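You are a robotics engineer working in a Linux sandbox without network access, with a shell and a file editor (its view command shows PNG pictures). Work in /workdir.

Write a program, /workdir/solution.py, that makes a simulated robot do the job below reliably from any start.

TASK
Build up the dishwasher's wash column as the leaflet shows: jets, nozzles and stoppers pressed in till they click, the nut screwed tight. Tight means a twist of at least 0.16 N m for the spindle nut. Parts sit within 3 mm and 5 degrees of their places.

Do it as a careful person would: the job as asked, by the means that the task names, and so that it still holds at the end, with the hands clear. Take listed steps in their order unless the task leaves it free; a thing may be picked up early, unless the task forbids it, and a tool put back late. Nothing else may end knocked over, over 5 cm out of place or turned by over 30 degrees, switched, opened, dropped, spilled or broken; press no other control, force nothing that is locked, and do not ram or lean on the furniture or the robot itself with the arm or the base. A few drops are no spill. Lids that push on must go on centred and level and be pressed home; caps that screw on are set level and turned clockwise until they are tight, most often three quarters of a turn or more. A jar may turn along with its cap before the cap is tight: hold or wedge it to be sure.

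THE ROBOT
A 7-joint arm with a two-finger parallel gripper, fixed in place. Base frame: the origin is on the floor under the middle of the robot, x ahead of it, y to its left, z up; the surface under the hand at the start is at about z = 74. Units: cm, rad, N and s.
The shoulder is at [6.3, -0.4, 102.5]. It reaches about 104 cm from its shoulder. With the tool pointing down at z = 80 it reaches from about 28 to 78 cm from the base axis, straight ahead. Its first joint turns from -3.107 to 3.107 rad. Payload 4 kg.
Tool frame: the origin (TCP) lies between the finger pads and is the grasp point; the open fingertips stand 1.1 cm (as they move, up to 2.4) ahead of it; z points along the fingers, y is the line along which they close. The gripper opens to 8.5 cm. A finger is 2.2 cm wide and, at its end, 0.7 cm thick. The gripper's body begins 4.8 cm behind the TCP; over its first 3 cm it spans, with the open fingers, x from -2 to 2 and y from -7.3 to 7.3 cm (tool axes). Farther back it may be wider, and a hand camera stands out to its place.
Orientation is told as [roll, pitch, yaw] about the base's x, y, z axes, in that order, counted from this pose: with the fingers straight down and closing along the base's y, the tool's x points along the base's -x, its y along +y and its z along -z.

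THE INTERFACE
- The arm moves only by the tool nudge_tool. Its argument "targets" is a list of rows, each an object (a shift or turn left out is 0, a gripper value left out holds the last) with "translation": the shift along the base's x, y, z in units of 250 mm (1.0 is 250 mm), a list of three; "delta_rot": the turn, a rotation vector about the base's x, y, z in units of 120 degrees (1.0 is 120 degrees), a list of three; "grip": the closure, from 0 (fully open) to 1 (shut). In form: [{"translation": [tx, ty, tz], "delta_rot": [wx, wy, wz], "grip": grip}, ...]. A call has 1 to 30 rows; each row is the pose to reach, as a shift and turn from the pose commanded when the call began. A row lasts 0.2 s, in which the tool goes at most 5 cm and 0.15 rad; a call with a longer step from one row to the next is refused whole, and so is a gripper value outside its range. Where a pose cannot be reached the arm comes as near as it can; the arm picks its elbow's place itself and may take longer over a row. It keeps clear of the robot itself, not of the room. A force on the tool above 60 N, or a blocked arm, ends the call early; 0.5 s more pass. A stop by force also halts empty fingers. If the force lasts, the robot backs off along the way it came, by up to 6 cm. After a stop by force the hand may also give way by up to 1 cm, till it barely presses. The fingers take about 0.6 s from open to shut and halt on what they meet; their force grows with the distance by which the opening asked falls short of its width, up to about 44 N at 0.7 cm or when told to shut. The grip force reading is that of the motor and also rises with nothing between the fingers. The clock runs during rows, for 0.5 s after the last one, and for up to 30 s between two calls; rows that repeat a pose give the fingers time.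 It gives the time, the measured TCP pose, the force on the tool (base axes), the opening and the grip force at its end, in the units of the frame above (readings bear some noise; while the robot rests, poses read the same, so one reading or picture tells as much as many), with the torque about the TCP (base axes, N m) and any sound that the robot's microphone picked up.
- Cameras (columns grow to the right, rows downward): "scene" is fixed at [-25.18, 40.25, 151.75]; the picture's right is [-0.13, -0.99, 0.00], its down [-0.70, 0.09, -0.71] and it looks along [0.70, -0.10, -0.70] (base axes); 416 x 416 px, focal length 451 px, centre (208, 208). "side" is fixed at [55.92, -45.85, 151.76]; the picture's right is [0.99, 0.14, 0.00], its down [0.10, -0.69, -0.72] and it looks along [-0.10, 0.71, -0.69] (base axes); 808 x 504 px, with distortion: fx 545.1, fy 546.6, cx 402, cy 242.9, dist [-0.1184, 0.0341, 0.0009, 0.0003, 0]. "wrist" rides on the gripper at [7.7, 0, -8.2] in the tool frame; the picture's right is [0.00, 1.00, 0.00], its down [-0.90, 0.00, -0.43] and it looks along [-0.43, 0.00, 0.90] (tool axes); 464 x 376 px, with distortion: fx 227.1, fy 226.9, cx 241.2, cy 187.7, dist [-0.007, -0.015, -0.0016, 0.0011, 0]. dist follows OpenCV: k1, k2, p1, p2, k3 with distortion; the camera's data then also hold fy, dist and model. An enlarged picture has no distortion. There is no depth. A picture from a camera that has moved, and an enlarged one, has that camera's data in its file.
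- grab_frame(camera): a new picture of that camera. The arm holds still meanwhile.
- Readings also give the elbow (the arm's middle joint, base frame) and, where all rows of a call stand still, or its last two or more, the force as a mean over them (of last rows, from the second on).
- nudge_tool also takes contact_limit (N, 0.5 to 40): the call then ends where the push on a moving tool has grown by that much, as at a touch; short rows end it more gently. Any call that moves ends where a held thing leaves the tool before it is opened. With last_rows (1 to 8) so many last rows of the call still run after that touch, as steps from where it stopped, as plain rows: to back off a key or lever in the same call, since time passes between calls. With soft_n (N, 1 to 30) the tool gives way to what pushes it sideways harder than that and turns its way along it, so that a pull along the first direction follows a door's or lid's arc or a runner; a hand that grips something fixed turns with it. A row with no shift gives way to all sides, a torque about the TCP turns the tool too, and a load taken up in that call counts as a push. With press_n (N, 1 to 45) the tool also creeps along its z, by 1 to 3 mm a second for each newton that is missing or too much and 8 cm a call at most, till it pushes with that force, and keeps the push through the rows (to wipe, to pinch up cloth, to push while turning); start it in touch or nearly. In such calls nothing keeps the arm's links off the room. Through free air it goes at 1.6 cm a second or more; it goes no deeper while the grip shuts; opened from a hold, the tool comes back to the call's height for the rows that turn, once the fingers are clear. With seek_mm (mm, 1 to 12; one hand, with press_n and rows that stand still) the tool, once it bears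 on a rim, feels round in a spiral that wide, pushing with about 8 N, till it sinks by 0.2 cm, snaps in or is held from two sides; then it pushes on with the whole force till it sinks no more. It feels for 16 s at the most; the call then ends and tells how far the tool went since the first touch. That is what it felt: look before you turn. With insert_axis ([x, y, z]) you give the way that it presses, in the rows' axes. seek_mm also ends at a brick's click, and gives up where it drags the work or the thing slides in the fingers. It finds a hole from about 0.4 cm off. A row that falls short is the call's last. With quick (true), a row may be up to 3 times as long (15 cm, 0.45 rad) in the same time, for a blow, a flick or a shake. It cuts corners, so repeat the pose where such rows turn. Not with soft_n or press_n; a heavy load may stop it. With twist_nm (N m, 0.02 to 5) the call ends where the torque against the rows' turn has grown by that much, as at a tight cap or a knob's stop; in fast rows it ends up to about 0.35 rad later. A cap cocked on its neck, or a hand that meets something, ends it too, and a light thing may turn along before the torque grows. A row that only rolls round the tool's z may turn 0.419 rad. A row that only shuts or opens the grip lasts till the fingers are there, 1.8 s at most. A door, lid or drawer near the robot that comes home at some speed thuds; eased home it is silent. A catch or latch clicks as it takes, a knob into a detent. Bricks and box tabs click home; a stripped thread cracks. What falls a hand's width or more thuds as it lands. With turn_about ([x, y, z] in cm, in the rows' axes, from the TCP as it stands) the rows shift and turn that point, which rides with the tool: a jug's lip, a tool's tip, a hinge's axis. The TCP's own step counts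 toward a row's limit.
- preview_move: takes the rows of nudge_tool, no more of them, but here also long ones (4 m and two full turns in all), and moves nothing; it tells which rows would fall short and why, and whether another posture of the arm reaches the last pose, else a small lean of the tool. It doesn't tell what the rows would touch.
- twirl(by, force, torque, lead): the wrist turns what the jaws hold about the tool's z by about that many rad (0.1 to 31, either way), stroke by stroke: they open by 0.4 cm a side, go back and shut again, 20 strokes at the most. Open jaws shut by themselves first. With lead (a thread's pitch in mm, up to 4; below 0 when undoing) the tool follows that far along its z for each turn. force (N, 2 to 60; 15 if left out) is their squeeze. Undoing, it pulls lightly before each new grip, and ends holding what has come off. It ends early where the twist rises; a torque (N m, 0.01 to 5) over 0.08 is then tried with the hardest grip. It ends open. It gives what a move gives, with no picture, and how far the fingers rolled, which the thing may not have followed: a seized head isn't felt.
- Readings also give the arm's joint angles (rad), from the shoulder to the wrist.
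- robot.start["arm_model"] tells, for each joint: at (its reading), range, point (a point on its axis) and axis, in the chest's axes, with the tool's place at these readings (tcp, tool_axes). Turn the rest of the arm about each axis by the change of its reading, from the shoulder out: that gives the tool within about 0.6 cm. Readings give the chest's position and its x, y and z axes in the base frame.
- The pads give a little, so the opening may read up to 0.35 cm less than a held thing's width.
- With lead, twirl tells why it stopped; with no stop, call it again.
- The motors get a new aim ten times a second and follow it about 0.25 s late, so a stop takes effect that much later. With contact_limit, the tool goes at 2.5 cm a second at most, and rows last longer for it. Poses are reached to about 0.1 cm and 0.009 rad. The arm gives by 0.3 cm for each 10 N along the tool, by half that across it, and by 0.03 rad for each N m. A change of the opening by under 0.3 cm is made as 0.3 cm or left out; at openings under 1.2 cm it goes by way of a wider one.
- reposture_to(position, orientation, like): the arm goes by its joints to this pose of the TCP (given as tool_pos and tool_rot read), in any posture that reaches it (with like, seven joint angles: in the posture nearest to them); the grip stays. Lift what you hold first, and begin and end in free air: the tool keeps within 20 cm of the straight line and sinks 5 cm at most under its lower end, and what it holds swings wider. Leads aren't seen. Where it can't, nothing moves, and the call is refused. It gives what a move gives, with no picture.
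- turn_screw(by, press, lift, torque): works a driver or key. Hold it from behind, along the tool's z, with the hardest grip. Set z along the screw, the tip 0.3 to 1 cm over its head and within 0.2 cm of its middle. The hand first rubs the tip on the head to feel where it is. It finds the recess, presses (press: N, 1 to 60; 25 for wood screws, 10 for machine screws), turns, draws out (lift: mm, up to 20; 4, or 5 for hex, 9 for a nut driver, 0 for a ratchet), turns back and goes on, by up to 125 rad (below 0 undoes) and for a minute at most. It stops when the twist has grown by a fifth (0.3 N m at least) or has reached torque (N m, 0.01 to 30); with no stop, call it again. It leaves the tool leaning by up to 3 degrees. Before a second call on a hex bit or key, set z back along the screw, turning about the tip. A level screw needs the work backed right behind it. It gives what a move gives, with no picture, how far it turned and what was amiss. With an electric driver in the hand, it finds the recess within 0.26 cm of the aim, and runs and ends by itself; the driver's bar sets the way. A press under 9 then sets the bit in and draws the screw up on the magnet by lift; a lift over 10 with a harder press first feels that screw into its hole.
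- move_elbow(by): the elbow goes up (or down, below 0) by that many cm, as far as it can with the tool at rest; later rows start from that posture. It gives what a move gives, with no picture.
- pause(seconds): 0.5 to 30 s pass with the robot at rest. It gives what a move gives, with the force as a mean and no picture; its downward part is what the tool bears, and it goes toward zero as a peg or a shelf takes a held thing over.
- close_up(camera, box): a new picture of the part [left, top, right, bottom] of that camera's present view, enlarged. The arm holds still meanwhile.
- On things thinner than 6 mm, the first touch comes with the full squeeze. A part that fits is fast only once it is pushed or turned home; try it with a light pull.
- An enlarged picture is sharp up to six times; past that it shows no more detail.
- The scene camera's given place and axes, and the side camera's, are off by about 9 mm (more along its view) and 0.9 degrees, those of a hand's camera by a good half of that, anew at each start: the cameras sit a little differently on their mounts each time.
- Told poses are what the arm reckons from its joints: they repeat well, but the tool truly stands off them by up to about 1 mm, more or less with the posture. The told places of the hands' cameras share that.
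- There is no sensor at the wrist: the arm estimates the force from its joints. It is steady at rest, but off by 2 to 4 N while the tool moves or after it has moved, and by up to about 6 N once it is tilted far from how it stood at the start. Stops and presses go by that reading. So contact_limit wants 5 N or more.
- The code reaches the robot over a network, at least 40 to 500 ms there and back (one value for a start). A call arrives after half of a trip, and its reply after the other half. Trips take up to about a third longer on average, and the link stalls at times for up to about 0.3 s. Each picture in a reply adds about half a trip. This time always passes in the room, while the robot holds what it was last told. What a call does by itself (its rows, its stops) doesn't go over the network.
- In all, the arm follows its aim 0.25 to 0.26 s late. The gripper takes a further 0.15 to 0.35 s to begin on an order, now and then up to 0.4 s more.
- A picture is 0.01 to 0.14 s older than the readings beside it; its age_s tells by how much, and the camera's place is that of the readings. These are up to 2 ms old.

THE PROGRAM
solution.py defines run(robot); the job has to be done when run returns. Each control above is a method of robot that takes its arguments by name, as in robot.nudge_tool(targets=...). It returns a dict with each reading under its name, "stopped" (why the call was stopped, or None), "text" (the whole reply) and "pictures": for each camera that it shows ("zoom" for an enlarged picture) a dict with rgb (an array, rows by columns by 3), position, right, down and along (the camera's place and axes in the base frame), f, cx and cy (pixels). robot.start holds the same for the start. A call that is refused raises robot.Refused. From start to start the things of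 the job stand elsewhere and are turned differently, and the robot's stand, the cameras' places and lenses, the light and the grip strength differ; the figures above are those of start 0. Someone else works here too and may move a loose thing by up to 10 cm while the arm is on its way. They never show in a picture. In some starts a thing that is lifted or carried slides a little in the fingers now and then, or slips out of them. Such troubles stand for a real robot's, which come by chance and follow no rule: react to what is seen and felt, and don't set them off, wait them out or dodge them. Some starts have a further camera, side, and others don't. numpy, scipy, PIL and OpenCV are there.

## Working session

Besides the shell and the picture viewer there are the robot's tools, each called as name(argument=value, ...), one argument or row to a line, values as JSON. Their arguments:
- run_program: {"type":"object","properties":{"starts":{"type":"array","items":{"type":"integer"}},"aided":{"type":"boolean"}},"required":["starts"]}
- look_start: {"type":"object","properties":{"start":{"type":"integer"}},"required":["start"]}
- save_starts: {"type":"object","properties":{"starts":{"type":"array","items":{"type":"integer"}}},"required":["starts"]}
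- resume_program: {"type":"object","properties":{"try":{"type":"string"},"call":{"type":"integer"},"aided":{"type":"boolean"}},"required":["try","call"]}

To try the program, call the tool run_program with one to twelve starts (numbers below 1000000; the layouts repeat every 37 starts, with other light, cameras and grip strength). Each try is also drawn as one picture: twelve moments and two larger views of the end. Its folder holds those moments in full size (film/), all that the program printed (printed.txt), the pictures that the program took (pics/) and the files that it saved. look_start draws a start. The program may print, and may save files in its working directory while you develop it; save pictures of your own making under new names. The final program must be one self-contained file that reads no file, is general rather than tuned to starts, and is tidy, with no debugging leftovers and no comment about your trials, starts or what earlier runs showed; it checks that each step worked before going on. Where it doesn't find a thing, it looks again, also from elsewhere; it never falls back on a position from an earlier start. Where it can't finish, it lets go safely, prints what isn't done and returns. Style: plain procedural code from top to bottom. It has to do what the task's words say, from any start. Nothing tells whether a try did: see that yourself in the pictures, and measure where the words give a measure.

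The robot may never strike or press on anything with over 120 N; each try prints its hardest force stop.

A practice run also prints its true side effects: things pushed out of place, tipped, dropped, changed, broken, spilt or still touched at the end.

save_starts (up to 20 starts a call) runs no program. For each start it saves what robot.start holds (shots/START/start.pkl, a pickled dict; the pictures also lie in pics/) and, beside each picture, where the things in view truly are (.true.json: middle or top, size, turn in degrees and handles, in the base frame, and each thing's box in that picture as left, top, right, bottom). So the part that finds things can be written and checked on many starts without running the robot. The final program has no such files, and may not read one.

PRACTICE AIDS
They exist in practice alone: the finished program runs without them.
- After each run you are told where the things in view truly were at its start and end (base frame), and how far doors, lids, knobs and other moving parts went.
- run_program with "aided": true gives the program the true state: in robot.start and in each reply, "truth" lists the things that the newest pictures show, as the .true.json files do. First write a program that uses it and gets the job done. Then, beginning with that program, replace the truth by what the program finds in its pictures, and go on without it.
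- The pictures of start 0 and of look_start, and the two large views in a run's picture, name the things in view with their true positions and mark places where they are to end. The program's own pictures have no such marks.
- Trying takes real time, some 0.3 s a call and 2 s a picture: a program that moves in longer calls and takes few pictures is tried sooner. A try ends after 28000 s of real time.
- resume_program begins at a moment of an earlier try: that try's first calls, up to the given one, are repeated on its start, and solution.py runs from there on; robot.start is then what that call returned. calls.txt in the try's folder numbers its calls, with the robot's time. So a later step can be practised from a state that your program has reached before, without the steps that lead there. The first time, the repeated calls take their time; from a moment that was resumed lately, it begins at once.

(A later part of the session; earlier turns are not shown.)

```bash
cd /workdir/dev; ls; wc -l [a-y]_*.py; cat k_work.py
```

```text
a_head.py
b_geom.py
base.py
bx.sh
c_pic.py
cal0.npy
cal1.py
cal12.npy
cal19.npy
cal2.py
cal3.npy
cal3.py
cal4.npy
cal6.npy
d_hand.py
e1.py
e2.py
e3.py
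e4.py
e_cal.py
ed.py
err0.npy
err12.npy
err19.npy
err3.npy
err4.npy
err6.npy
f_look.py
g_room.py
geo1.py
h_find.py
i_survey.py
j_grasp.py
k_work.py
lib.py
m_run.py
mont.py
mos.py
o.sh
o1.txt
o2.txt
p1.py
p10.py
p11.py
p12.py
p13.py
p14.py
p14h.py
p15.py
p16.py
p17.py
p18.py
p19.py
p2.py
p3.py
p4.py
p5.py
p6.py
p7.py
p8.py
p9.py
pv.py
t1.py
t10.py
t11.py
t12.py
t13.py
t14.py
t15.py
t16.py
t17.py
t18.py
t19.py
t2.py
t20.py
t21.py
t22.py
t23.py
t24.py
t25.py
t26.py
t27.py
t28.py
t29.py
t3.py
t30.py
t31.py
t32.py
t33.py
t34.py
t35.py
t36.py
t37.py
t38.py
t39.py
t4.py
t40.py
t41.py
t42.py
t43.py
t44.py
t45.py
t46.py
t47.py
t48.py
t49.py
t5.py
t50.py
t51.py
t52.py
t53.py
t54.py
t55.py
t56.py
t57.py
t58.py
t59.py
t6.py
t60.py
t61.py
t62.py
t63.py
t64.py
t65.py
t66.py
t67.py
t68.py
t69.py
t7.py
t70.py
t71.py
t72.py
t73.py
t8.py
t9.py
vis0.py
z_exp.py
    70 a_head.py
    99 b_geom.py
   139 c_pic.py
   178 d_hand.py
    35 e_cal.py
    79 f_look.py
   166 g_room.py
    92 h_find.py
   224 i_survey.py
   289 j_grasp.py
   506 k_work.py
    81 m_run.py
  1958 total


# ---------------------------------------------------------------- looking after things

def screened_by(things, pos, rot):
    """A test for fit: which points of a thing at this pose lie under or behind these parts."""
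    def hidden(view, points):
        rays, found = unit(points @ rot.T + pos - view['pos']), np.zeros(len(points), bool)
        for thing in things:
            if thing['kind'] in ARM:
                arm = ARM[thing['kind']]
                for z in thing['pos'][2] - [0, arm['depth']]:
                    local = (view['pos'] + rays * (z - view['pos'][2]) / rays[:, 2:] - thing['pos']) @ thing['rot']
                    found |= (np.abs(local[:, :2]) < [arm['length'] / 2 + 0.1, arm['width'] / 2 + 0.1]).all(1)
            else:
                found |= np.linalg.norm(np.cross(rays, centre_of(thing) - view['pos']), axis=1) < HOLD[thing['kind']][0] + 0.45
        return found

    return hidden


def carried():
    """The held part in the base frame."""
    held = state['held']
    return dict(held, pos=state['pos'] + state['rot'] @ held['pos'], rot=state['rot'] @ held['rot'])


def plugs_seen(arm, view, yaw):
    """How many of an arm's plugs a view shows where they would be at this yaw."""
    spots = [(plug['kind'], project(view, arm['pos'] + turned(yaw * UP) @ plug['spot'] + 0.8 * UP)) for plug in riders(arm)]
    return sum(colour_mask(sample(view['smooth'], pixel[None, None]), kind).item() for kind, pixel in spots if in_picture(view, pixel))


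def refit_arm(arm, view, yaws):
    """A mounted arm's pose as a view shows it, tried from these yaws, and the share of its outline that is seen."""
    covers = [thing for thing in state['things'] if thing.get('mounted') and thing['pos'][2] > arm['pos'][2] - 0.1 and thing is not arm]
    now, trials = bearing(arm['rot'][:, 0]), []
    for yaw in yaws:
        turn_arm_model(arm, yaw)
        hidden = screened_by(covers + ([carried()] if state['held'] else []), arm['pos'], arm['rot'])
        trials.append(fit([view], arm['kind'], arm['pos'], arm['rot'], [0.06, 0.06, 0.03, 0.004, 0.004, 0.1], (8, 5, 3, 2, 2), hidden=hidden))
    turn_arm_model(arm, now)
    return max(trials, key=lambda trial: trial[2] + 0.15 * plugs_seen(arm, view, bearing(trial[1][:, 0])))


def turn_to(arm, yaw):
    """The least turn that lays an arm along this yaw."""
    return wrap(2 * (yaw - bearing(arm['rot'][:, 0]))) / 2


def sight_arms():
    """Looks at the mounted arms from above and notes how they are turned. Only its plugs can tell an arm's ends apart."""
    arms = mounted('rinse arm') + mounted('wash arm')
    view = look_at(arms[0]['pos'], 24)
    if not view:
        raise Setback('the arms cannot be looked at')
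    for arm in arms:
        edges, turns = outline(arm['kind'], None), np.radians(np.arange(-180, 180))
        yaws = bearing(arm['rot'][:, 0]) + turns
        scores = np.tile([best_shift(view, placed(edges, arm['pos'], turned(yaw * UP)), 2)[1] for yaw in yaws[:180]], 2)
        scores += [0.1 * plugs_seen(arm, view, yaw) - 0.003 * abs(turn) for yaw, turn in zip(yaws, turns)]
        tops = [index for index in np.argsort(-scores) if scores[index] == scores.take(range(index - 2, index + 3), mode='wrap').max()]
        _, rot, share = refit_arm(arm, view, yaws[tops[:6]])
        if share < 0.3 and arm is arms[0]:
            raise Setback(f'the {arm["kind"]} is not seen on the spindle')
        yaw = bearing(arm['rot'][:, 0]) + turn_to(arm, bearing((rot if share > 0.3 else arms[0]['rot'])[:, 0]))
        turn_arm_model(arm, yaw + np.pi * (plugs_seen(arm, view, yaw + np.pi) > plugs_seen(arm, view, yaw) + 0.6))


def swing(arm, yaw):
    """Turns a mounted arm to a yaw, with one of its ends between the fingers."""
    sight_arms()
    path, width = swing_path(arm, yaw), ARM[arm['kind']]['width']
    if not path:
        raise Setback(f'the {arm["kind"]} cannot be turned')
    pos, rot = path[0]
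    travel(pos + 4 * UP, rot, width + 1.6)
    expect(move(pos, step=0.5, contact_limit=8))
    set_width(width + 0.15)
    if not follow(path[1:], contact_limit=14)['stopped']:
        settle(*path[-1])
    turn_arm_model(arm, bearing(arm['rot'][:, 0]) + heading_of(state['rot']) - heading_of(rot))
    set_width(width + 1.6)
    shift(4 * UP)
    sight_arms()


def align_arms():
    """Turns the mounted arms to lie along and across the base. Returns whether they do."""
    arms = mounted('wash arm') + mounted('rinse arm')
    for _ in range(12):
        sight_arms()
        crooked = [arm for arm in arms if abs(turn_to(arm, proper_yaw(arm['kind']))) > 0.011]
        if not crooked:
            return True
        arm, other = crooked[0], arms[crooked[0] is arms[0]]
        turn = turn_to(arm, proper_yaw(arm['kind']))
        aside = turn_to(other, bearing(arm['rot'][:, 0]) + np.clip(turn / 2, -0.4, 0.4) + np.pi / 2)
        options = [(arm, turn), (arm, turn - np.copysign(np.pi, turn))] + [(other, aside)] * int(abs(aside) > 0.1) + [(arm, turn / 2), (arm, turn / 4)]
        for which, angle in options:
            if swing_path(which, bearing(which['rot'][:, 0]) + angle):
                swing(which, bearing(which['rot'][:, 0]) + angle)
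                break
    return False


def lose(part):
    """Notes that a part is no longer where it was thought to be."""
    state['things'] = others(part)
    state['last seen'].append((part['kind'], centre_of(part)))


def search(kind):
    """Looks for missing parts: round the places where they were last seen and, if none is at hand, all over the table."""
    while state['last seen']:
        lost, place = state['last seen'].pop()
        count, place = missing(lost), np.r_[place[:2], min(place[2], state['table'] + 1) if apart(place, state['column']['pos']) > 12 else place[2]]
        for span in (14, 30):
            view = look_at(place, span) if missing(lost) == count else None
            for fallen in (False, True):
                if view and missing(lost) == count:
                    find_in([view], lost, fallen, tries=2)
        found = examine(lost, place, 0.0, []) if missing(lost) == count and lost not in ARM else None
        state['things'] += [found] if found else []
    for radius, spread, tries in ((58, 1.04, 4), (44, 1.3, 7), (52, 1.43, 12)):
        if not loose(kind):
            views = survey(azimuth(state['column']['pos']), spread, radius)
            for fallen in (False, True):
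                find_in(views, kind, fallen, tries)
            map_clutter()
    if not loose(kind):
        raise Unfinished(f'no {kind} is to be found')


# ---------------------------------------------------------------- taking and laying down

def at_height(part, height, view):
    """The part, slid along the view's line of sight till its centre is at this height. One picture tells distance poorly."""
    sight = centre_of(part) - view['pos']
    return dict(part, pos=part['pos'] + sight * (height - centre_of(part)[2]) / sight[2])


def refit_loose(part, reach):
    """A part as a picture from here shows it near its known place, or None if it doesn't lie there like that."""
    kind, view = part['kind'], picture_of(centre_of(part), 18 if part['kind'] in ARM else 8)
    offset = match(view, kind, part['pos'], part['rot'], reach)[0]
    pos, rot, share = fit([view], kind, part['pos'], part['rot'], [reach, reach, 0.2, 0.01, 0.01, 0.1], (7, 5, 3, 2, 2), shifts=[offset])
    return at_height(dict(part, pos=pos, rot=rot), centre_of(part)[2], view) if share > 0.45 else None


def sight_held():
    """The held part as a picture shows it in the base frame, the share of its outline that is seen, and the picture.

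    A slight turn in the fingers is believed only where the outline is clear.
    """
    part = carried()
    kind, view = part['kind'], picture_of(centre_of(part), 12 if part['kind'] in ARM else 3.5 + 1.5 * HOLD[part['kind']][0])
    part['pos'] = state['pos'] + state['rot'] @ (state['as seen'] or state['held'])['pos']
    for turn in (0.1, 0.002):
        near, far = (fit([view], kind, part['pos'], part['rot'], [0.3, 0.05, 0.3, 0.002, turn, 0.002], (7, 5, 3, 2, 2), state['rot'], shifts)
                     for shifts in (None, [match(view, kind, part['pos'], part['rot'], 1.2)[0]]))
        pos, rot, share = far if far[2] > near[2] + 0.05 else near
        if share > 0.7 or np.linalg.norm(turn_between(part['rot'], rot)) > 0.12:
            break
    return dict(part, pos=pos, rot=rot), share, view


def in_fingers(part):
    return in_hand(part, state['pos'], state['rot'], part['width'])


def touch_down(grip, pos):
    """Lowers the open fingers till they touch the ground. Returns by how much that is higher than was thought."""
    ground = pos[2] + grip['floor'] - grip['pos'][2] + (tip_reach(grip['opening']) - tip_reach(grip['held']['width'])) * abs(grip['rot'][2, 2])
    expect(move(np.r_[pos[:2], ground + 0.4], step=0.5, contact_limit=8))
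    touched = shift(-0.75 * UP, step=0.08, contact_limit=5)['stopped']
    if state['pos'][2] > ground + (0.28 if grip['for_seat'] else 0.55):
        raise Setback('a finger met something')
    return state['pos'][2] - ground if touched else 0.0


def take(grip):
    """Picks a part up. It is looked at once more from just above, and again when the fingers have shut."""
    part, rot, width = grip['part'], grip['rot'], grip['held']['width']
    part.update(tried=part.get('tried', []) + [rot], parked=part.get('parked') and not part.get('tried'))
    travel(grip['pos'] + 3.5 * UP, rot, grip['opening'])
    seen = refit_loose(part, 1.0)
    if not seen:
        lose(part)
        raise Setback(f'the {part["kind"]} is not where it was')
    moved, turn = centre_of(seen) - centre_of(part), turn_between(part['rot'], seen['rot'])[2]
    part.update(seen)
    if np.linalg.norm(moved) > 0.4 or abs(turn) > 0.1:
        part['tried'].pop()
        raise Setback(f'the {part["kind"]} has moved')
    pos = centre_of(part) + turned(turn * UP) @ (grip['pos'] + moved - centre_of(part))
    rot = turned(turn * UP) @ rot
    settle(pos + 3 * UP, rot)
    if grip['pos'][2] - grip['floor'] < 0.12:
        rise = touch_down(grip, pos)
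        pos, part['pos'] = pos + rise * UP, part['pos'] + (rise if grip['for_seat'] else min(rise, 0.2)) * UP
    else:
        expect(move(pos, step=0.5, contact_limit=8))
    settle(pos, rot)
    set_width(0)
    if not (width - 0.45 if grip['for_seat'] else 0.5 * width) < state['width'] < width + 0.4:
        set_width(grip['opening'])
        lose(part)
        raise Setback(f'the fingers missed the {part["kind"]}')
    state['things'], state['held'] = others(part), in_hand(part, state['pos'], state['rot'], state['width'] + 0.1)
    if grip['for_seat']:
        seen, _, view = sight_held()
        state['held'], state['as seen'] = in_fingers(at_height(seen, centre_of(part)[2], view)), in_fingers(seen)
    expect(shift(3 * UP, step=1.5))


def check_width():
    if state['width'] < state['held']['width'] - 0.5:
        raise Setback(f'the {state["held"]["kind"]} has left the fingers')


def check_hold():
    """Makes sure by a picture that the held part sits in the fingers as before; if it does not, notes how it sits now."""
    seen, share, _ = sight_held()
    now, before = in_fingers(seen), state['as seen']
    slide, sight = centre_of(now) - centre_of(before), unit(centre_of(before) - CAMERA)
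    if np.linalg.norm(slide - 0.7 * (slide @ sight) * sight) > 0.1 or abs(upright_lean(now) - upright_lean(before)) > 0.08:
        state['held'] = dict(now, pos=now['pos'] + centre_of(state['held']) - centre_of(before))
        state['as seen'] = now if share > 0.3 else None
        raise Setback(f'the {now["kind"]} has slid in the fingers')


def let_go(rise=3.5):
    """Opens the fingers a little and lifts them. Returns the part as it was let go."""
    part = carried()
    set_width(part['width'] + 0.9)
    state['held'] = state['as seen'] = None
    shift(rise * UP, step=2)
    return dict(kind=part['kind'], pos=part['pos'], rot=part['rot'])


def shove(part, start, end, rot, dragged):
    """Pushes or drags a part out into the open with the shut fingertips."""
    travel(start + 3 * UP, rot, 0)
    lose(part)
    if dragged:
        move(start - 0.5 * UP, step=0.15, contact_limit=5)
    else:
        expect(move(start, step=0.3, contact_limit=6))
    shift(end - start, step=0.2, contact_limit=8 + 8 * dragged)
    shift(3 * UP)


def park():
    """Lays the held part down on a clear place, and looks at how it has come to rest."""
    way = parking(state['held'], parking_places(), room_map(state['things'], 0.8))
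    if not way:
        raise Unfinished(f'there is no place to lay the {state["held"]["kind"]} down')
    travel(way['pos'] + 2 * UP, way['rot'])
    shift(-2.5 * UP, step=0.2, contact_limit=5)
    shift(0.1 * UP)
    part = let_go()
    found = examine(part['kind'], centre_of(part), bearing(part['rot'][:, 0]), [])
    if found:
        state['things'].append(dict(found, parked=True))
    else:
        lose(part)


# ---------------------------------------------------------------- mounting

def mouth(seat):
    """How far over its seat a part begins to go in."""
    kind = seat['kind']
    if on_spindle(kind):
        return state['column']['pos'][2] + SPINDLE_HEIGHT - seat['pos'][2] + (ARM[kind]['depth'] if kind in ARM else 0)
    return -PROFILE[kind][0][1] if kind in PLUGS else WELL_DEPTH


def sight_hole(seat):
    """Where a hole of a mounted arm is, seen in a picture from here, so that the errors of hand and camera drop out."""
    arm = seat['mounted']
    turns = np.array([0, -0.15, 0.15, -0.3, 0.3, -0.5, 0.5, -0.75, 0.75, -1.0, 1.0]) / abs(seat['spot'][0])
    pos, rot, share = refit_arm(arm, picture_of(seat['pos'], 13), bearing(arm['rot'][:, 0]) + turns)
    hole = pos + rot @ seat['spot']
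    if share < (0.35 if apart(hole, arm['pos'] + arm['rot'] @ seat['spot']) < 0.3 else 0.6):
        sight_arms()
        raise Setback(f'the {arm["kind"]} has turned')
    turn_arm_model(arm, bearing(rot[:, 0]))
    seat['pos'] = arm['pos'] + arm['rot'] @ seat['spot']
    return hole


def feel_in(way):
    """Lowers the held part into its well or onto the spindle, and feels round where it meets a rim or the spindle's shoulder.

    That would tilt a cup in the fingers, so a cup is only lifted and tried a little aside. Returns the hand's position with
    the part on its seat, or None if it has not gone in.
    """
    seat, rot, kind = way['seat'], way['rot'], way['seat']['kind']
    over = seat['pos'] - rot @ state['held']['pos'] + (mouth(seat) + 1.5) * UP
    inside = mouth(seat) - {'nut': 0.18, 'cup': 1.1}.get(kind, 0.8)
    enough = min(inside, way['short'] + {'bung': 0.35, 'nut': np.inf}.get(kind, 1.5))
    travel(over, rot)
    for ahead, aside in ((0, 0), (-0.2, 0), (0.2, 0), (0, 0.25), (0, -0.25), (-0.45, 0), (0.45, 0)):
        check_hold()
        pos = seat['pos'] - rot @ state['held']['pos'] + ahead * flat(heading_of(rot)) + aside * rot[:, 1]
        settle(pos + (mouth(seat) + 0.5) * UP, rot)
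        if not shift(-min(1.5, mouth(seat)) * UP, step=0.2, contact_limit=7)['stopped']:
            move(pos + (way['short'] or -0.6) * UP, step=0.5, contact_limit=7)
        for spiral in (3, 2):
            if state['pos'][2] > pos[2] + enough and kind != 'cup':
                act('nudge_tool', targets=[{}] * 2, press_n=8, seek_mm=spiral, insert_axis=[0, 0, -1])
        check_width()
        if state['pos'][2] < pos[2] + inside:
            return pos
        move(np.r_[state['pos'][:2], over[2]], rot)
    return None


def bear_on(seat, offsets):
    """Moves the hand by these offsets while it pushes on an arm. Returns how high it would stand if the arm did not give."""
    pos, rot = state['aim']
    expect(follow([(pos + offset, rot) for offset in offsets]))
    state['aim'] = pos + offsets[-1], rot
    return state['pos'][2] + ARM[seat['mounted']['kind']]['give'] * seat['spot'][0] ** 2 * state['reply']['force'][2]


def slide_in(way):
    """Sets the held plug down short of its hole, and draws it along the arm till it drops in.

    The push keeps the arm from spinning away. Returns the hand's position with the plug on its seat, or None.
    """
    seat, rot = way['seat'], way['rot']
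    over = seat['pos'] - rot @ state['held']['pos'] + (mouth(seat) + 1.5) * UP
    travel(over, rot)
    for aside in (0, 0, 0.15, -0.15, 0.3, -0.3):
        check_hold()
        pos = sight_hole(seat) - rot @ state['held']['pos']
        outward = unit(seat['mounted']['rot'] @ seat['spot'])
        start = pos - 0.5 * outward + aside * np.cross(UP, outward)
        settle(start + (mouth(seat) + 0.5) * UP, rot)
        if move(start + (mouth(seat) - sag(seat) - 0.7) * UP, step=0.2, contact_limit=6)['stopped']:
            before, past = bear_on(seat, [-0.12 * UP, -0.25 * UP]), (pos - state['pos']) @ outward
            draw = [(past + 0.45) * share * outward for share in np.arange(1, 8) / 7]
            after = bear_on(seat, draw + [(past + back) * outward - depth * UP for back, depth in ((0.45, 0.1), (0.4, 0.2), (0.25, 0.25), (0.1, 0.25))])
            check_width()
            if 'snap' in state['heard'] or after < before - 0.15:
                return pos
        shift(1.5 * UP, step=0.3)
        move(np.r_[state['pos'][:2], over[2]], rot)
    return None


def press():
    """Pushes straight down, harder and harder, till a plug clicks home. Returns whether it did."""
    pos, rot = state['aim']
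    for depth in np.arange(0.8, 3.7, 0.35):
        if 'snap' in state['heard'] or state['reply']['force'][2] > 36 or move(pos - depth * UP, rot, step=0.2)['stopped']:
            break
        state['aim'] = pos - depth * UP, rot
    return 'snap' in state['heard']


def sits(seat, reach=0.3, slant=0.09):
    """Whether a picture from here, or else one from above, shows a part upright on this seat, and not stuck higher up in a well."""
    def fitted(view, lift, shifts):
        def sunk(_, points):
            return seat['pos'][2] + lift + points[:, 2] < state['column']['pos'][2]

        return fit([view], kind, seat['pos'] + lift * UP, seat['rot'], [0.08, 0.08, 0.3, 0.05, 0.05, 0.05], (9, 7, 5, 3, 2), shifts=shifts, hidden=sunk)

    kind = seat['kind']
    for look in (picture_of, look_at):
        view = look(centre_of(seat), 20 if kind in ARM else 8)
        if view:
            trials = [fitted(view, lift, shifts) for lift in ((0, 1) if kind in IN_WELLS else (0,))
                      for shifts in (None, [match(view, kind, seat['pos'] + lift * UP, seat['rot'], 0.4)[0]])]
            least = max([0.35] + [share for pos, _, share in trials[2:] if pos[2] > seat['pos'][2] + 0.6])
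            if any(share > least and np.linalg.norm(pos - seat['pos']) < reach and rot[2, 2] > np.cos(slant) for pos, rot, share in trials):
                return True
    return False


def press_with_fingertips(plug):
    """Presses a plug home that was left standing in its hole."""
    sight_arms()
    offset, rot = pressing(plug)
    travel(plug['pos'] + offset + 2 * UP, rot, 0)
    top = sight_hole(plug) + offset
    if not sits(plug, 0.7, 0.3):
        lose(plug)
        return
    travel(top + UP, rot, 0)
    settle(top + UP, rot)
    shift(-2.7 * UP, step=0.2, contact_limit=7)
    plug['standing'] = not press()
    move(top + 0.3 * UP, rot, step=0.3)
    shift(3 * UP)


def push_into_well(seat):
    """Pushes a part down in its well with the fingertips. Returns whether its top is felt where it should be."""
    width = 3.3 if seat['kind'] == 'cup' else 0
    offset, rot = pressing(seat, width)
    travel(seat['pos'] + offset + 3.5 * UP, rot, width)
    touched = shift(-4.6 * UP, step=0.2, contact_limit=12)['stopped']
    height = (state['pos'] - seat['pos'] - offset)[2]
    shift(3 * UP)
    return touched and abs(height) < 0.2


def tighten(seat):
    """Screws the nut down till the twist has risen twice running. The hand starts with the nut between its fingers."""
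    level, rises = state['held']['pos'][2], 0
    state['held'] = state['as seen'] = None
    for _ in range(14):
        stopped = act('twirl', by=2 * np.pi, force=25, torque=NUT_TWIST, lead=NUT_PITCH)['stopped']
        rises = rises + 1 if stopped and 'torque' in stopped else 0
        if rises == 2:
            break
        settle(np.r_[seat['pos'][:2], max(state['pos'][2], seat['pos'][2] + level)], attitude(heading_of(state['rot'])))
    set_width(5)
    shift(4 * UP)
    return rises == 2 and sits(seat)


def put_on_seat(way):
    """Mounts the held part, and notes it as mounted once that is checked."""
    seat, kind = way['seat'], way['seat']['kind']
    state['heard'] = ''
    pos = slide_in(way) if kind in PLUGS else feel_in(way)
    if pos is None:
        park()
        return
    if kind == 'nut':
        done = tighten(seat)
    elif kind in PLUGS:
        seat['standing'], done = not press(), True
        move(pos + way['short'] * UP, way['rot'], step=0.25)
        let_go()
    else:
        shift(0.1 * UP)
        let_go()
        done = sits(seat) or kind in IN_WELLS and push_into_well(seat)
    if done:
        state['things'].append(seat)
    else:
        lose(seat)
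    if done and kind in ARM:
        sight_arms()


def regain():
    """After a setback: notes whether the part is still held, and lifts the hand clear."""
    if state['held'] and state['width'] < state['held']['width'] - 0.5:
        lose(carried())
        state['held'] = state['as seen'] = None
    shift(3 * UP, step=1.5)
    if state.pop('fell short', False):
        straighten_arm()


def trim_clutter(part):
    """Narrows the things round a part a little on the map, on which they stand wider than they are."""
    room, near = state['room'], np.zeros(state['room']['size'], np.uint8)
    cv2.circle(near, np.int32(cells_of(room, centre_of(part))).tolist(), int(8 / room['cell']), 1, cv2.FILLED)
    state['clutter'] = np.where(near, cv2.erode(state['clutter'], disc(room, room['cell'])), state['clutter'])


def fetch(kind):
    """Takes a part of this kind, or first makes room for that by swinging an arm aside or by pushing the part into the open."""
    search(kind)
    part = loose(kind)[0]
    for _ in range(4):
        grip, arm, yaw = plan(kind)
        if grip:
            return swing(arm, yaw) if arm else take(grip)
        push = shoving(part)
        if push:
            return shove(part, *push)
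        trim_clutter(part)
    raise Unfinished(f'the {kind} lies where the hand cannot take it')


def mount(kind):
    """Finds a part of this kind, and keeps at it till it is mounted."""
    count, setbacks = len(mounted(kind)), 0
    for _ in range(30):
        standing = [plug for plug in mounted(kind) if plug.get('standing')]
        try:
            if standing:
                press_with_fingertips(standing[0])
            elif len(mounted(kind)) > count:
                return
            elif not state['held']:
                setbacks = 0
                fetch(kind)
            elif state['as seen'] and setbacks < 3 and (way := seating(state['held'], seat_maps(kind))):
                put_on_seat(way)
            else:
                park()
        except Setback:
            setbacks += 1
            regain()
    raise Unfinished(f'the {kind} could not be mounted')
```

```bash
cd /workdir/dev; cat a_head.py d_hand.py m_run.py; cat bx.sh p19.py p8.py
```

```text
"""Builds up the dishwasher's wash column in the order of the leaflet.

Lengths are in cm, angles in rad, forces in N. A pose is a position and a rotation matrix. The
hand's attitude is told by its heading (where the side with the camera points) and its lean about
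the closing line (above 0 the camera is on the upper side).
"""
import cv2
import numpy as np
from scipy.optimize import least_squares
from scipy.spatial.transform import Rotation

UP = np.array([0.0, 0.0, 1.0])

# Turned parts as (radius, height) outlines. Height 0 is the face that a part is seated on.
PROFILE = {
    'jet': [(0, -0.8), (0.36, -0.8), (0.45, -0.68), (0.45, 0), (0.8, 0), (0.8, 1.1), (0.48, 1.4), (0.2, 1.4), (0, 1.4)],
    'nozzle': [(0, -0.8), (0.22, -0.8), (0.32, -0.68), (0.32, 0), (0.7, 0), (0.7, 1.1), (0.42, 1.4), (0.1, 1.4), (0, 1.4)],
    'stopper': [(0, -0.8), (0.48, -0.8), (0.6, -0.68), (0.6, 0), (1.0, 0), (1.0, 1.0), (0, 1.25)],
    'bung': [(0, -2.2), (0.88, -2.2), (1.0, -2.08), (1.0, 0), (1.3, 0), (1.3, 1.25), (1.15, 1.4), (0, 1.4)],
    'ring': [(0.65, 0), (1.6, 0), (1.6, 0.8), (0.65, 0.8)],
    'bush': [(0.65, 0), (1.2, 0), (1.2, 1.6), (0.65, 1.6)],
    'nut': [(0.62, 0), (1.6, 0), (1.6, 1.5), (0.62, 1.5)],
    'cup': [(0, 0), (1.9, 0), (2.15, 0.4), (2.15, 3.1), (2.15, 3.4), (1.95, 3.4), (1.95, 0.28), (0, 0.28)],
}
COLOURED, TWO_SIDED, IN_WELLS = ('jet', 'nozzle', 'stopper', 'bung'), ('ring', 'bush', 'nut'), ('cup', 'bung')
# The parts that are pressed in: their arm, and their holes' distances from its hub.
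PLUGS = {'stopper': ('wash arm', [14.4]), 'jet': ('wash arm', [5.2, 10.0]), 'nozzle': ('rinse arm', [6.5, 13.0])}
# How a part is held: its radius there, the stretch of its height that the pads touch, the height that they
# should stay above, and how far over its seat it may be let go.
HOLD = {'jet': (0.8, 0, 1.1, 0.05, 0.4), 'nozzle': (0.7, 0, 1.1, 0.05, 0.4), 'stopper': (1.0, 0, 1.0, 0.05, 0.4),
        'bung': (1.3, 0, 1.25, -0.2, 1.0), 'cup': (2.15, 2.3, 3.4, 1.9, 0.9), 'ring': (1.6, 0, 0.8, -0.2, 3.2), 'bush': (1.2, 0, 1.6, 0, 2.5),
        'nut': (1.6, 0, 1.5, 0.2, 0.0), 'wash arm': (1.5, -1.6, 0, -1.6, 2.5), 'rinse arm': (1.15, -1.2, 0.4, -1.2, 2.5)}
# A part that is let go at more than this tilt falls back on its head.
TIPS_BACK = 2.0
# By this angle a spray arm lags behind the fingers that swing it.
FINGER_PLAY = 0.008
# Spray arms, from the middle of the upper face. rock is how far they tilt freely on the spindle, give how much further
# for each N cm, and holes are (distance from the hub, radius).
ARM = {
    'wash arm': dict(length=32.0, width=3.0, depth=1.6, hub=(1.5, 1.0), rock=0.05, give=0.00006, holes=[(5.2, 0.52), (10.0, 0.52), (14.4, 0.67)]),
    'rinse arm': dict(length=29.0, width=2.2, depth=1.2, hub=(1.15, 0.8), rock=0.067, give=0.00016, holes=[(6.5, 0.38), (13.0, 0.38)]),
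}
# The column, from the middle of its block's upper face.
BLOCK = (20.0, 14.0, 3.0)
CUP_WELLS, CUP_WELL_RADIUS = [(6.2, 1.2), (-6.2, 1.2)], 2.275
BUNG_WELL, BUNG_WELL_RADIUS = (0.0, -4.7), 1.075
WELL_DEPTH, BOSS_HEIGHT, SPINDLE_HEIGHT = 2.2, 2.0, 11.35
THICKNESS = {'ring': 0.8, 'wash arm': 2.6, 'bush': 1.6, 'rinse arm': 2.0}

# The trays, from the middle of the floor: the rack's middle and length, its holes, and the side of the arm's two rests.
TRAY = {
    'wash tray': dict(rack=(0.0, 27.8), holes=[(-12.5, 0.5), (-7.5, 0.5), (-2.5, 0.5), (2.5, 0.5), (7.5, 0.65), (12.5, 0.65)], rests=7.0),
    'rinse tray': dict(rack=(-5.0, 17.8), holes=[(-12.5, 0.36), (-7.5, 0.36), (-2.5, 0.36), (2.5, 0.36)], rests=-7.0),
}
TRAY_SIZE, TRAY_FLOOR, RIM = (34.0, 22.0), 0.4, 0.4
# How many there are of each part, in the order in which they are looked for.
COUNT = {'wash arm': 1, 'rinse arm': 1, 'jet': 4, 'stopper': 2, 'bung': 1, 'ring': 2, 'bush': 1, 'nozzle': 4, 'cup': 2, 'nut': 1}

LEAFLET = ['bung', 'cup', 'cup', 'ring', 'wash arm'] + ['stopper'] * 2 + ['jet'] * 4 + ['bush', 'rinse arm'] + ['nozzle'] * 4 + ['ring', 'nut']
NUT_TWIST, NUT_PITCH = 0.35, 1.75

state = {}


class Setback(Exception):
    """A move went wrong, and the step has to be taken up anew."""


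class Unfinished(Exception):
    """The job cannot be carried on."""


# ---------------------------------------------------------------- the hand

SHOULDER = np.array([6.0, 0.0, 102.5])
UPPER_ARM, FOREARM, WRIST_TO_TOOL = 42.1, 31.4, 31.0
CAMERA = np.array([7.69, 0.0, -8.2])
FULL_WIDTH, PAD_HALF_WIDTH = 8.5, 1.1
FINGER_BOXES = 7


def tip_reach(width):
    """How far the fingertips stand ahead of the tool point at this opening."""
    return np.interp(width, [0, 1.7, 3.0, 4.3, 6.0, 7.3, 8.5], [2.4, 2.39, 2.32, 2.19, 1.88, 1.55, 1.1])


def hand_boxes(width, link_gap=-1.6):
    """The hand as boxes in the tool frame: pads, fingers, links and palm, then wrist, camera and plug."""
    tip, half = tip_reach(width), width / 2
    boxes = []
    for x, inner, outer, back, front in ((1.1, half, half + 0.75, tip - 3.75, tip), (0.8, half + 0.7, half + 1.45, tip - 3.75, tip - 0.9),
                                         (1.95, max(half + link_gap, 0.1), 6.3 + half / 4, -7.8, tip - 3.6)):
        boxes += [([-x, inner, back], [x, outer, front]), ([-x, -outer, back], [x, -inner, front])]
    boxes += [([-2.0, -4.0, -8.0], [2.0, 4.0, -4.8]), ([-4.0, -4.0, -12.0], [4.0, 4.0, -7.8]), ([-4.7, -4.7, -36.0], [4.7, 4.7, -12.0]),
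              ([4.0, -1.4, -11.2], [10.1, 1.4, -7.5]), ([4.0, -4.6, -16.0], [7.6, 4.6, -11.2]), ([-6.4, -1.6, -13.0], [-4.0, 1.6, -8.4])]
    return np.array(boxes)


def attitude(heading, lean=0.0):
    return turned((heading + np.pi) * UP) @ turned([0, lean, 0]) @ np.diag([-1.0, 1.0, -1.0])


def heading_of(rot):
    return bearing(rot[:, 1]) + np.pi / 2


def lean_of(rot):
    return np.arctan2(rot[:, 2] @ flat(heading_of(rot)), -rot[2, 2])


def azimuth(pos):
    return bearing(pos - SHOULDER)


def polar(radius, angle, z):
    return np.r_[SHOULDER[:2], z] + radius * flat(angle)


def posture(pos, rot):
    """The joint angles for a tool pose with the elbow up, or None beyond the arm's reach."""
    wrist = pos - WRIST_TO_TOOL * rot[:, 2] - SHOULDER
    span = np.linalg.norm(wrist)
    if not UPPER_ARM - FOREARM < span < UPPER_ARM + FOREARM:
        return None
    elbow = np.arccos((span ** 2 - UPPER_ARM ** 2 - FOREARM ** 2) / (2 * UPPER_ARM * FOREARM))
    shoulder = np.arccos(wrist[2] / span) - np.arctan2(FOREARM * np.sin(elbow), UPPER_ARM + FOREARM * np.cos(elbow))
    turn = bearing(wrist)
    forearm = np.sin(shoulder + elbow) * flat(turn) + np.cos(shoulder + elbow) * UP
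    level, hinge = flat(turn + np.pi / 2), unit(np.cross(forearm, rot[:, 2]) + 1e-9)
    return np.array([turn, shoulder, 0.0, elbow, np.arctan2(np.cross(hinge, level) @ forearm, hinge @ level),
                     np.arccos(forearm @ rot[:, 2]), np.arctan2(hinge @ rot[:, 0], -hinge @ rot[:, 1])])


def strain(pos, rot):
    """How near a pose takes the arm to its limits: 0 is easy, and from 1 on it is out of reach.

    The wrist must stay bent wherever the arm puts its elbow, or else it may flip over.
    """
    joints = posture(pos, rot)
    if joints is None:
        return 9.0
    elbow, twist, bend, roll = np.abs(joints[3:])
    least = (np.arccos(unit(pos - WRIST_TO_TOOL * rot[:, 2] - SHOULDER) @ rot[:, 2])
             - np.arctan2(UPPER_ARM * np.sin(elbow), FOREARM + UPPER_ARM * np.cos(elbow)))
    return max(0, (0.8 - elbow) / 0.45, (elbow - 2.1) / 0.35, (twist - 1.6) / 0.6, (0.7 - least) / 0.4, (bend - 1.6) / 0.35, (roll - 2.2) / 0.65)


def act(name, **arguments):
    try:
        reply = getattr(state['robot'], name)(**arguments)
    except state['robot'].Refused as refusal:
        raise Setback(f'{name} was refused: {refusal}') from refusal
    take_readings(reply)
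    return reply


def take_readings(reply):
    if 'tool_pos' in reply:
        state['pos'], state['width'] = reply['tool_pos'] + state['offset'], reply['width']
        state['rot'] = Rotation.from_euler('xyz', reply['tool_rot']).as_matrix() @ np.diag([-1.0, 1.0, -1.0])
        state['aim'], state['reply'] = (state['pos'], state['rot']), reply
    state['heard'] += str(reply.get('heard', ''))


def steps_between(start, end, step, twist):
    """Poses on the straight way from one pose to another, at most step cm and twist rad apart."""
    way, turn = end[0] - start[0], turn_between(start[1], end[1])
    count = int(max(np.linalg.norm(way) / step, np.linalg.norm(turn) / twist)) + 1
    return [(start[0] + share * way, turned(share * turn) @ start[1]) for share in np.arange(1, count + 1) / count]


def follow(path, width=None, **options):
    """Takes the tool through the poses of the path. Returns the last reply."""
    while path:
        pos, rot = state['aim']
        path, rows = steps_between(state['aim'], path[0], 4.9, 0.147) + path[1:], []
        for to_pos, to_rot in path[:30]:
            turn = turn_between(rot, to_rot)
            if np.linalg.norm(turn) > 2.8:
                break
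            rows.append({'translation': ((to_pos - pos) / 25).tolist(), 'delta_rot': (turn / np.radians(120)).tolist()})
            if width is not None:
                rows[-1]['grip'] = float(np.clip(1 - width / FULL_WIDTH, 0, 1))
        reply = act('nudge_tool', targets=rows, **options)
        (pos, rot), path = path[len(rows) - 1], path[len(rows):]
        miss, twist = np.linalg.norm(pos - state['pos']), np.linalg.norm(turn_between(rot, state['rot']))
        if reply['stopped'] or miss > 0.6 or twist > 0.2:
            break
        if miss < 0.13 and twist < 0.013:
            state['aim'] = (pos, rot)
    return reply


def move(pos, rot=None, width=None, step=4.0, **options):
    """Goes straight to a pose, in rows of up to step cm."""
    return follow(steps_between(state['aim'], (pos, state['aim'][1] if rot is None else rot), step, 0.125), width, **options)


def shift(offset, step=4.0, **options):
    return move(state['aim'][0] + offset, None, step=step, **options)


def settle(pos, rot):
    """Goes to a pose and trims what the arm misses of it."""
    move(pos, rot)
    for _ in range(3):
        miss = pos - state['pos']
        if np.abs(miss).max() < 0.055 and np.linalg.norm(turn_between(rot, state['rot'])) < 0.011:
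            break
        if np.abs(miss).max() < 0.1 and np.linalg.norm(turn_between(rot, state['aim'][1])) < 0.1:
            follow([(state['aim'][0] + np.clip(miss, -0.04, 0.04), rot)] * 3)
        else:
            move(pos, rot)
    return np.linalg.norm(pos - state['pos']) < 0.2


def set_width(width):
    return follow([state['aim']], width)


def note_offsets(eye):
    """Works out, from all the places at which the hand's camera was told to be, its place on the hand and the offset of the tool's readings."""
    gap = eye - state['reply']['tool_pos'] - state['rot'] @ CAMERA
    rows = state['equations'] = np.vstack([state['equations'], np.c_[np.eye(3, 2), state['rot'], gap]])
    found = np.linalg.lstsq(rows[:, :5], rows[:, 5], rcond=None)[0]
    state['offset'], state['lens']['pos'] = np.r_[found[:2], 0], CAMERA + found[2:]


def picture_of(point, span):
    """An enlarged picture from the hand's camera, about span cm wide at the point."""
    lens = state['lens']
    view = corrected(dict(lens, told=(state['pos'] + state['rot'] @ lens['pos'], state['rot'] @ lens['rot'])), state['camera error'])
    size = np.array(lens['size'], float)
    half = size / 2 * np.clip(span * lens['f'] / ((point - view['pos']) @ view['rot'][:, 2]) / size[0], 1 / 6, 0.95)
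    middle = np.clip(project(view, point), half, size - half)
    picture = act('close_up', camera='wrist', box=np.r_[middle - half, middle + half].tolist())['pictures']['zoom']
    pos, rot = told_pose(picture)
    state['rot'] = rot @ lens['rot'].T
    note_offsets(pos)
    state['pos'] = pos - state['rot'] @ lens['pos']
    return corrected(dict(picture, told=(pos, rot), hand=(state['pos'], state['rot']), width=state['width'],
                          smooth=cv2.GaussianBlur(picture['rgb'].astype(np.float32), (0, 0), 1.0)), state['camera error'])


def note_lens(picture):
    """Notes how the camera is turned on the hand, and what it sees."""
    state['lens'] = dict(pos=CAMERA, rot=state['rot'].T @ told_pose(picture)[1], f=picture['f'], cx=picture['cx'], cy=picture['cy'],
                         size=picture['rgb'].shape[1::-1])


# ---------------------------------------------------------------- the job

def get_bearings():
    """Finds the column, calibrates the hand's camera on it, and finds the trays and the parts."""
    scene = act('grab_frame', camera='scene')['pictures']['scene']
    middle = scene['position'] + scene['along'] * (state['table'] - scene['position'][2]) / scene['along'][2]
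    note_lens(act('grab_frame', camera='wrist')['pictures']['wrist'])
    if abs(state['reply']['joint angles'][2]) > 0.3:
        straighten_arm()
    move(np.r_[state['pos'][:2], max(state['pos'][2], state['table'] + 36)])
    edges = outline('column', None)
    for radius in (58, 48, 53):
        views = survey(azimuth(middle), 1.04, radius)
        finds = spot(views, window(middle, 44, 0.4), edges[edges[:, 2] == 0], state['table'] + BLOCK[2], np.radians(np.arange(0, 360, 4)), 0.35, 5)
        column = finds and dict(kind='column', pos=finds[0][1], rot=turned(finds[0][2] * UP))
        if column:
            trios = [stereo_views(azimuth(column['pos']) + turn) for turn in (-0.6, 0, 0.6)]
            if calibrate(column, views):
                break
    else:
        raise Unfinished('the base is not to be found')
    state.update(column=column, things=[column, dict(column, kind='spindle')])
    views = [corrected(view, state['camera error']) for view in views]
    state['points'] = np.vstack([stereo_points([corrected(view, state['camera error']) for view in trio]) for trio in trios])
    for kind in TRAY:
        tray = find_tray(views, kind)
        state['things'] += [tray] if tray else []
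    map_clutter()
    for kind in COUNT:
        find_in(views, kind)
        map_clutter()


def persist(step):
    """Does a step, and takes it up anew after a setback."""
    for _ in range(3):
        try:
            return step()
        except Setback as setback:
            trouble = setback
            regain()
    raise Unfinished(str(trouble))


def build():
    persist(get_bearings)
    for kind in LEAFLET:
        mount(kind)
    if not persist(align_arms):
        raise Unfinished('the arms are not in line with the base')


def withdraw():
    """Lays down what the hand holds, and lifts it clear."""
    if state['held']:
        try:
            persist(park)
        except Unfinished:
            shift(-30 * UP, step=0.4, contact_limit=7)
            let_go()
    move(np.r_[state['pos'][:2], max(state['pos'][2], state['table'] + 25)], contact_limit=15)


def prepare(robot):
    state.update({'robot': robot, 'offset': np.zeros(3), 'equations': np.diag([1, 1, 0.3, 0.3, 0.3, 0]), 'camera error': np.zeros(6),
                  'heard': '', 'table': 74.0, 'room': window(SHOULDER, 110, 0.4), 'things': [], 'last seen': [], 'held': None, 'as seen': None})
    state['clutter'] = np.full(state['room']['size'], state['table'] + 20, np.float32)
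    take_readings(robot.start)


def run(robot):
    prepare(robot)
    try:
        build()
        print('The wash column is built up.')
    except (Unfinished, Setback) as trouble:
        left = {kind: COUNT[kind] - sum(not part.get('standing') for part in mounted(kind)) for kind in LEAFLET}
        print(f'Not done: {trouble}. Still to be mounted:', ', '.join(f'{count} x {kind}' for kind, count in left.items() if count) or 'nothing')
    withdraw()
#!/bin/bash
cd /workdir; cat dev/[a-y]_*.py dev/z_exp.py dev/$1 > solution.py; python3 -c "import ast;ast.parse(open('solution.py').read())"
def experiment(robot):
    restore(state['robot'], '041_start20', 199)
    c = loose('cup')[0]; c['pos'] = np.array([65.5, 20.8, 74.4]); c['rot'] = np.eye(3); lose(c)
    mount('cup')
def experiment(robot):
    build()
```

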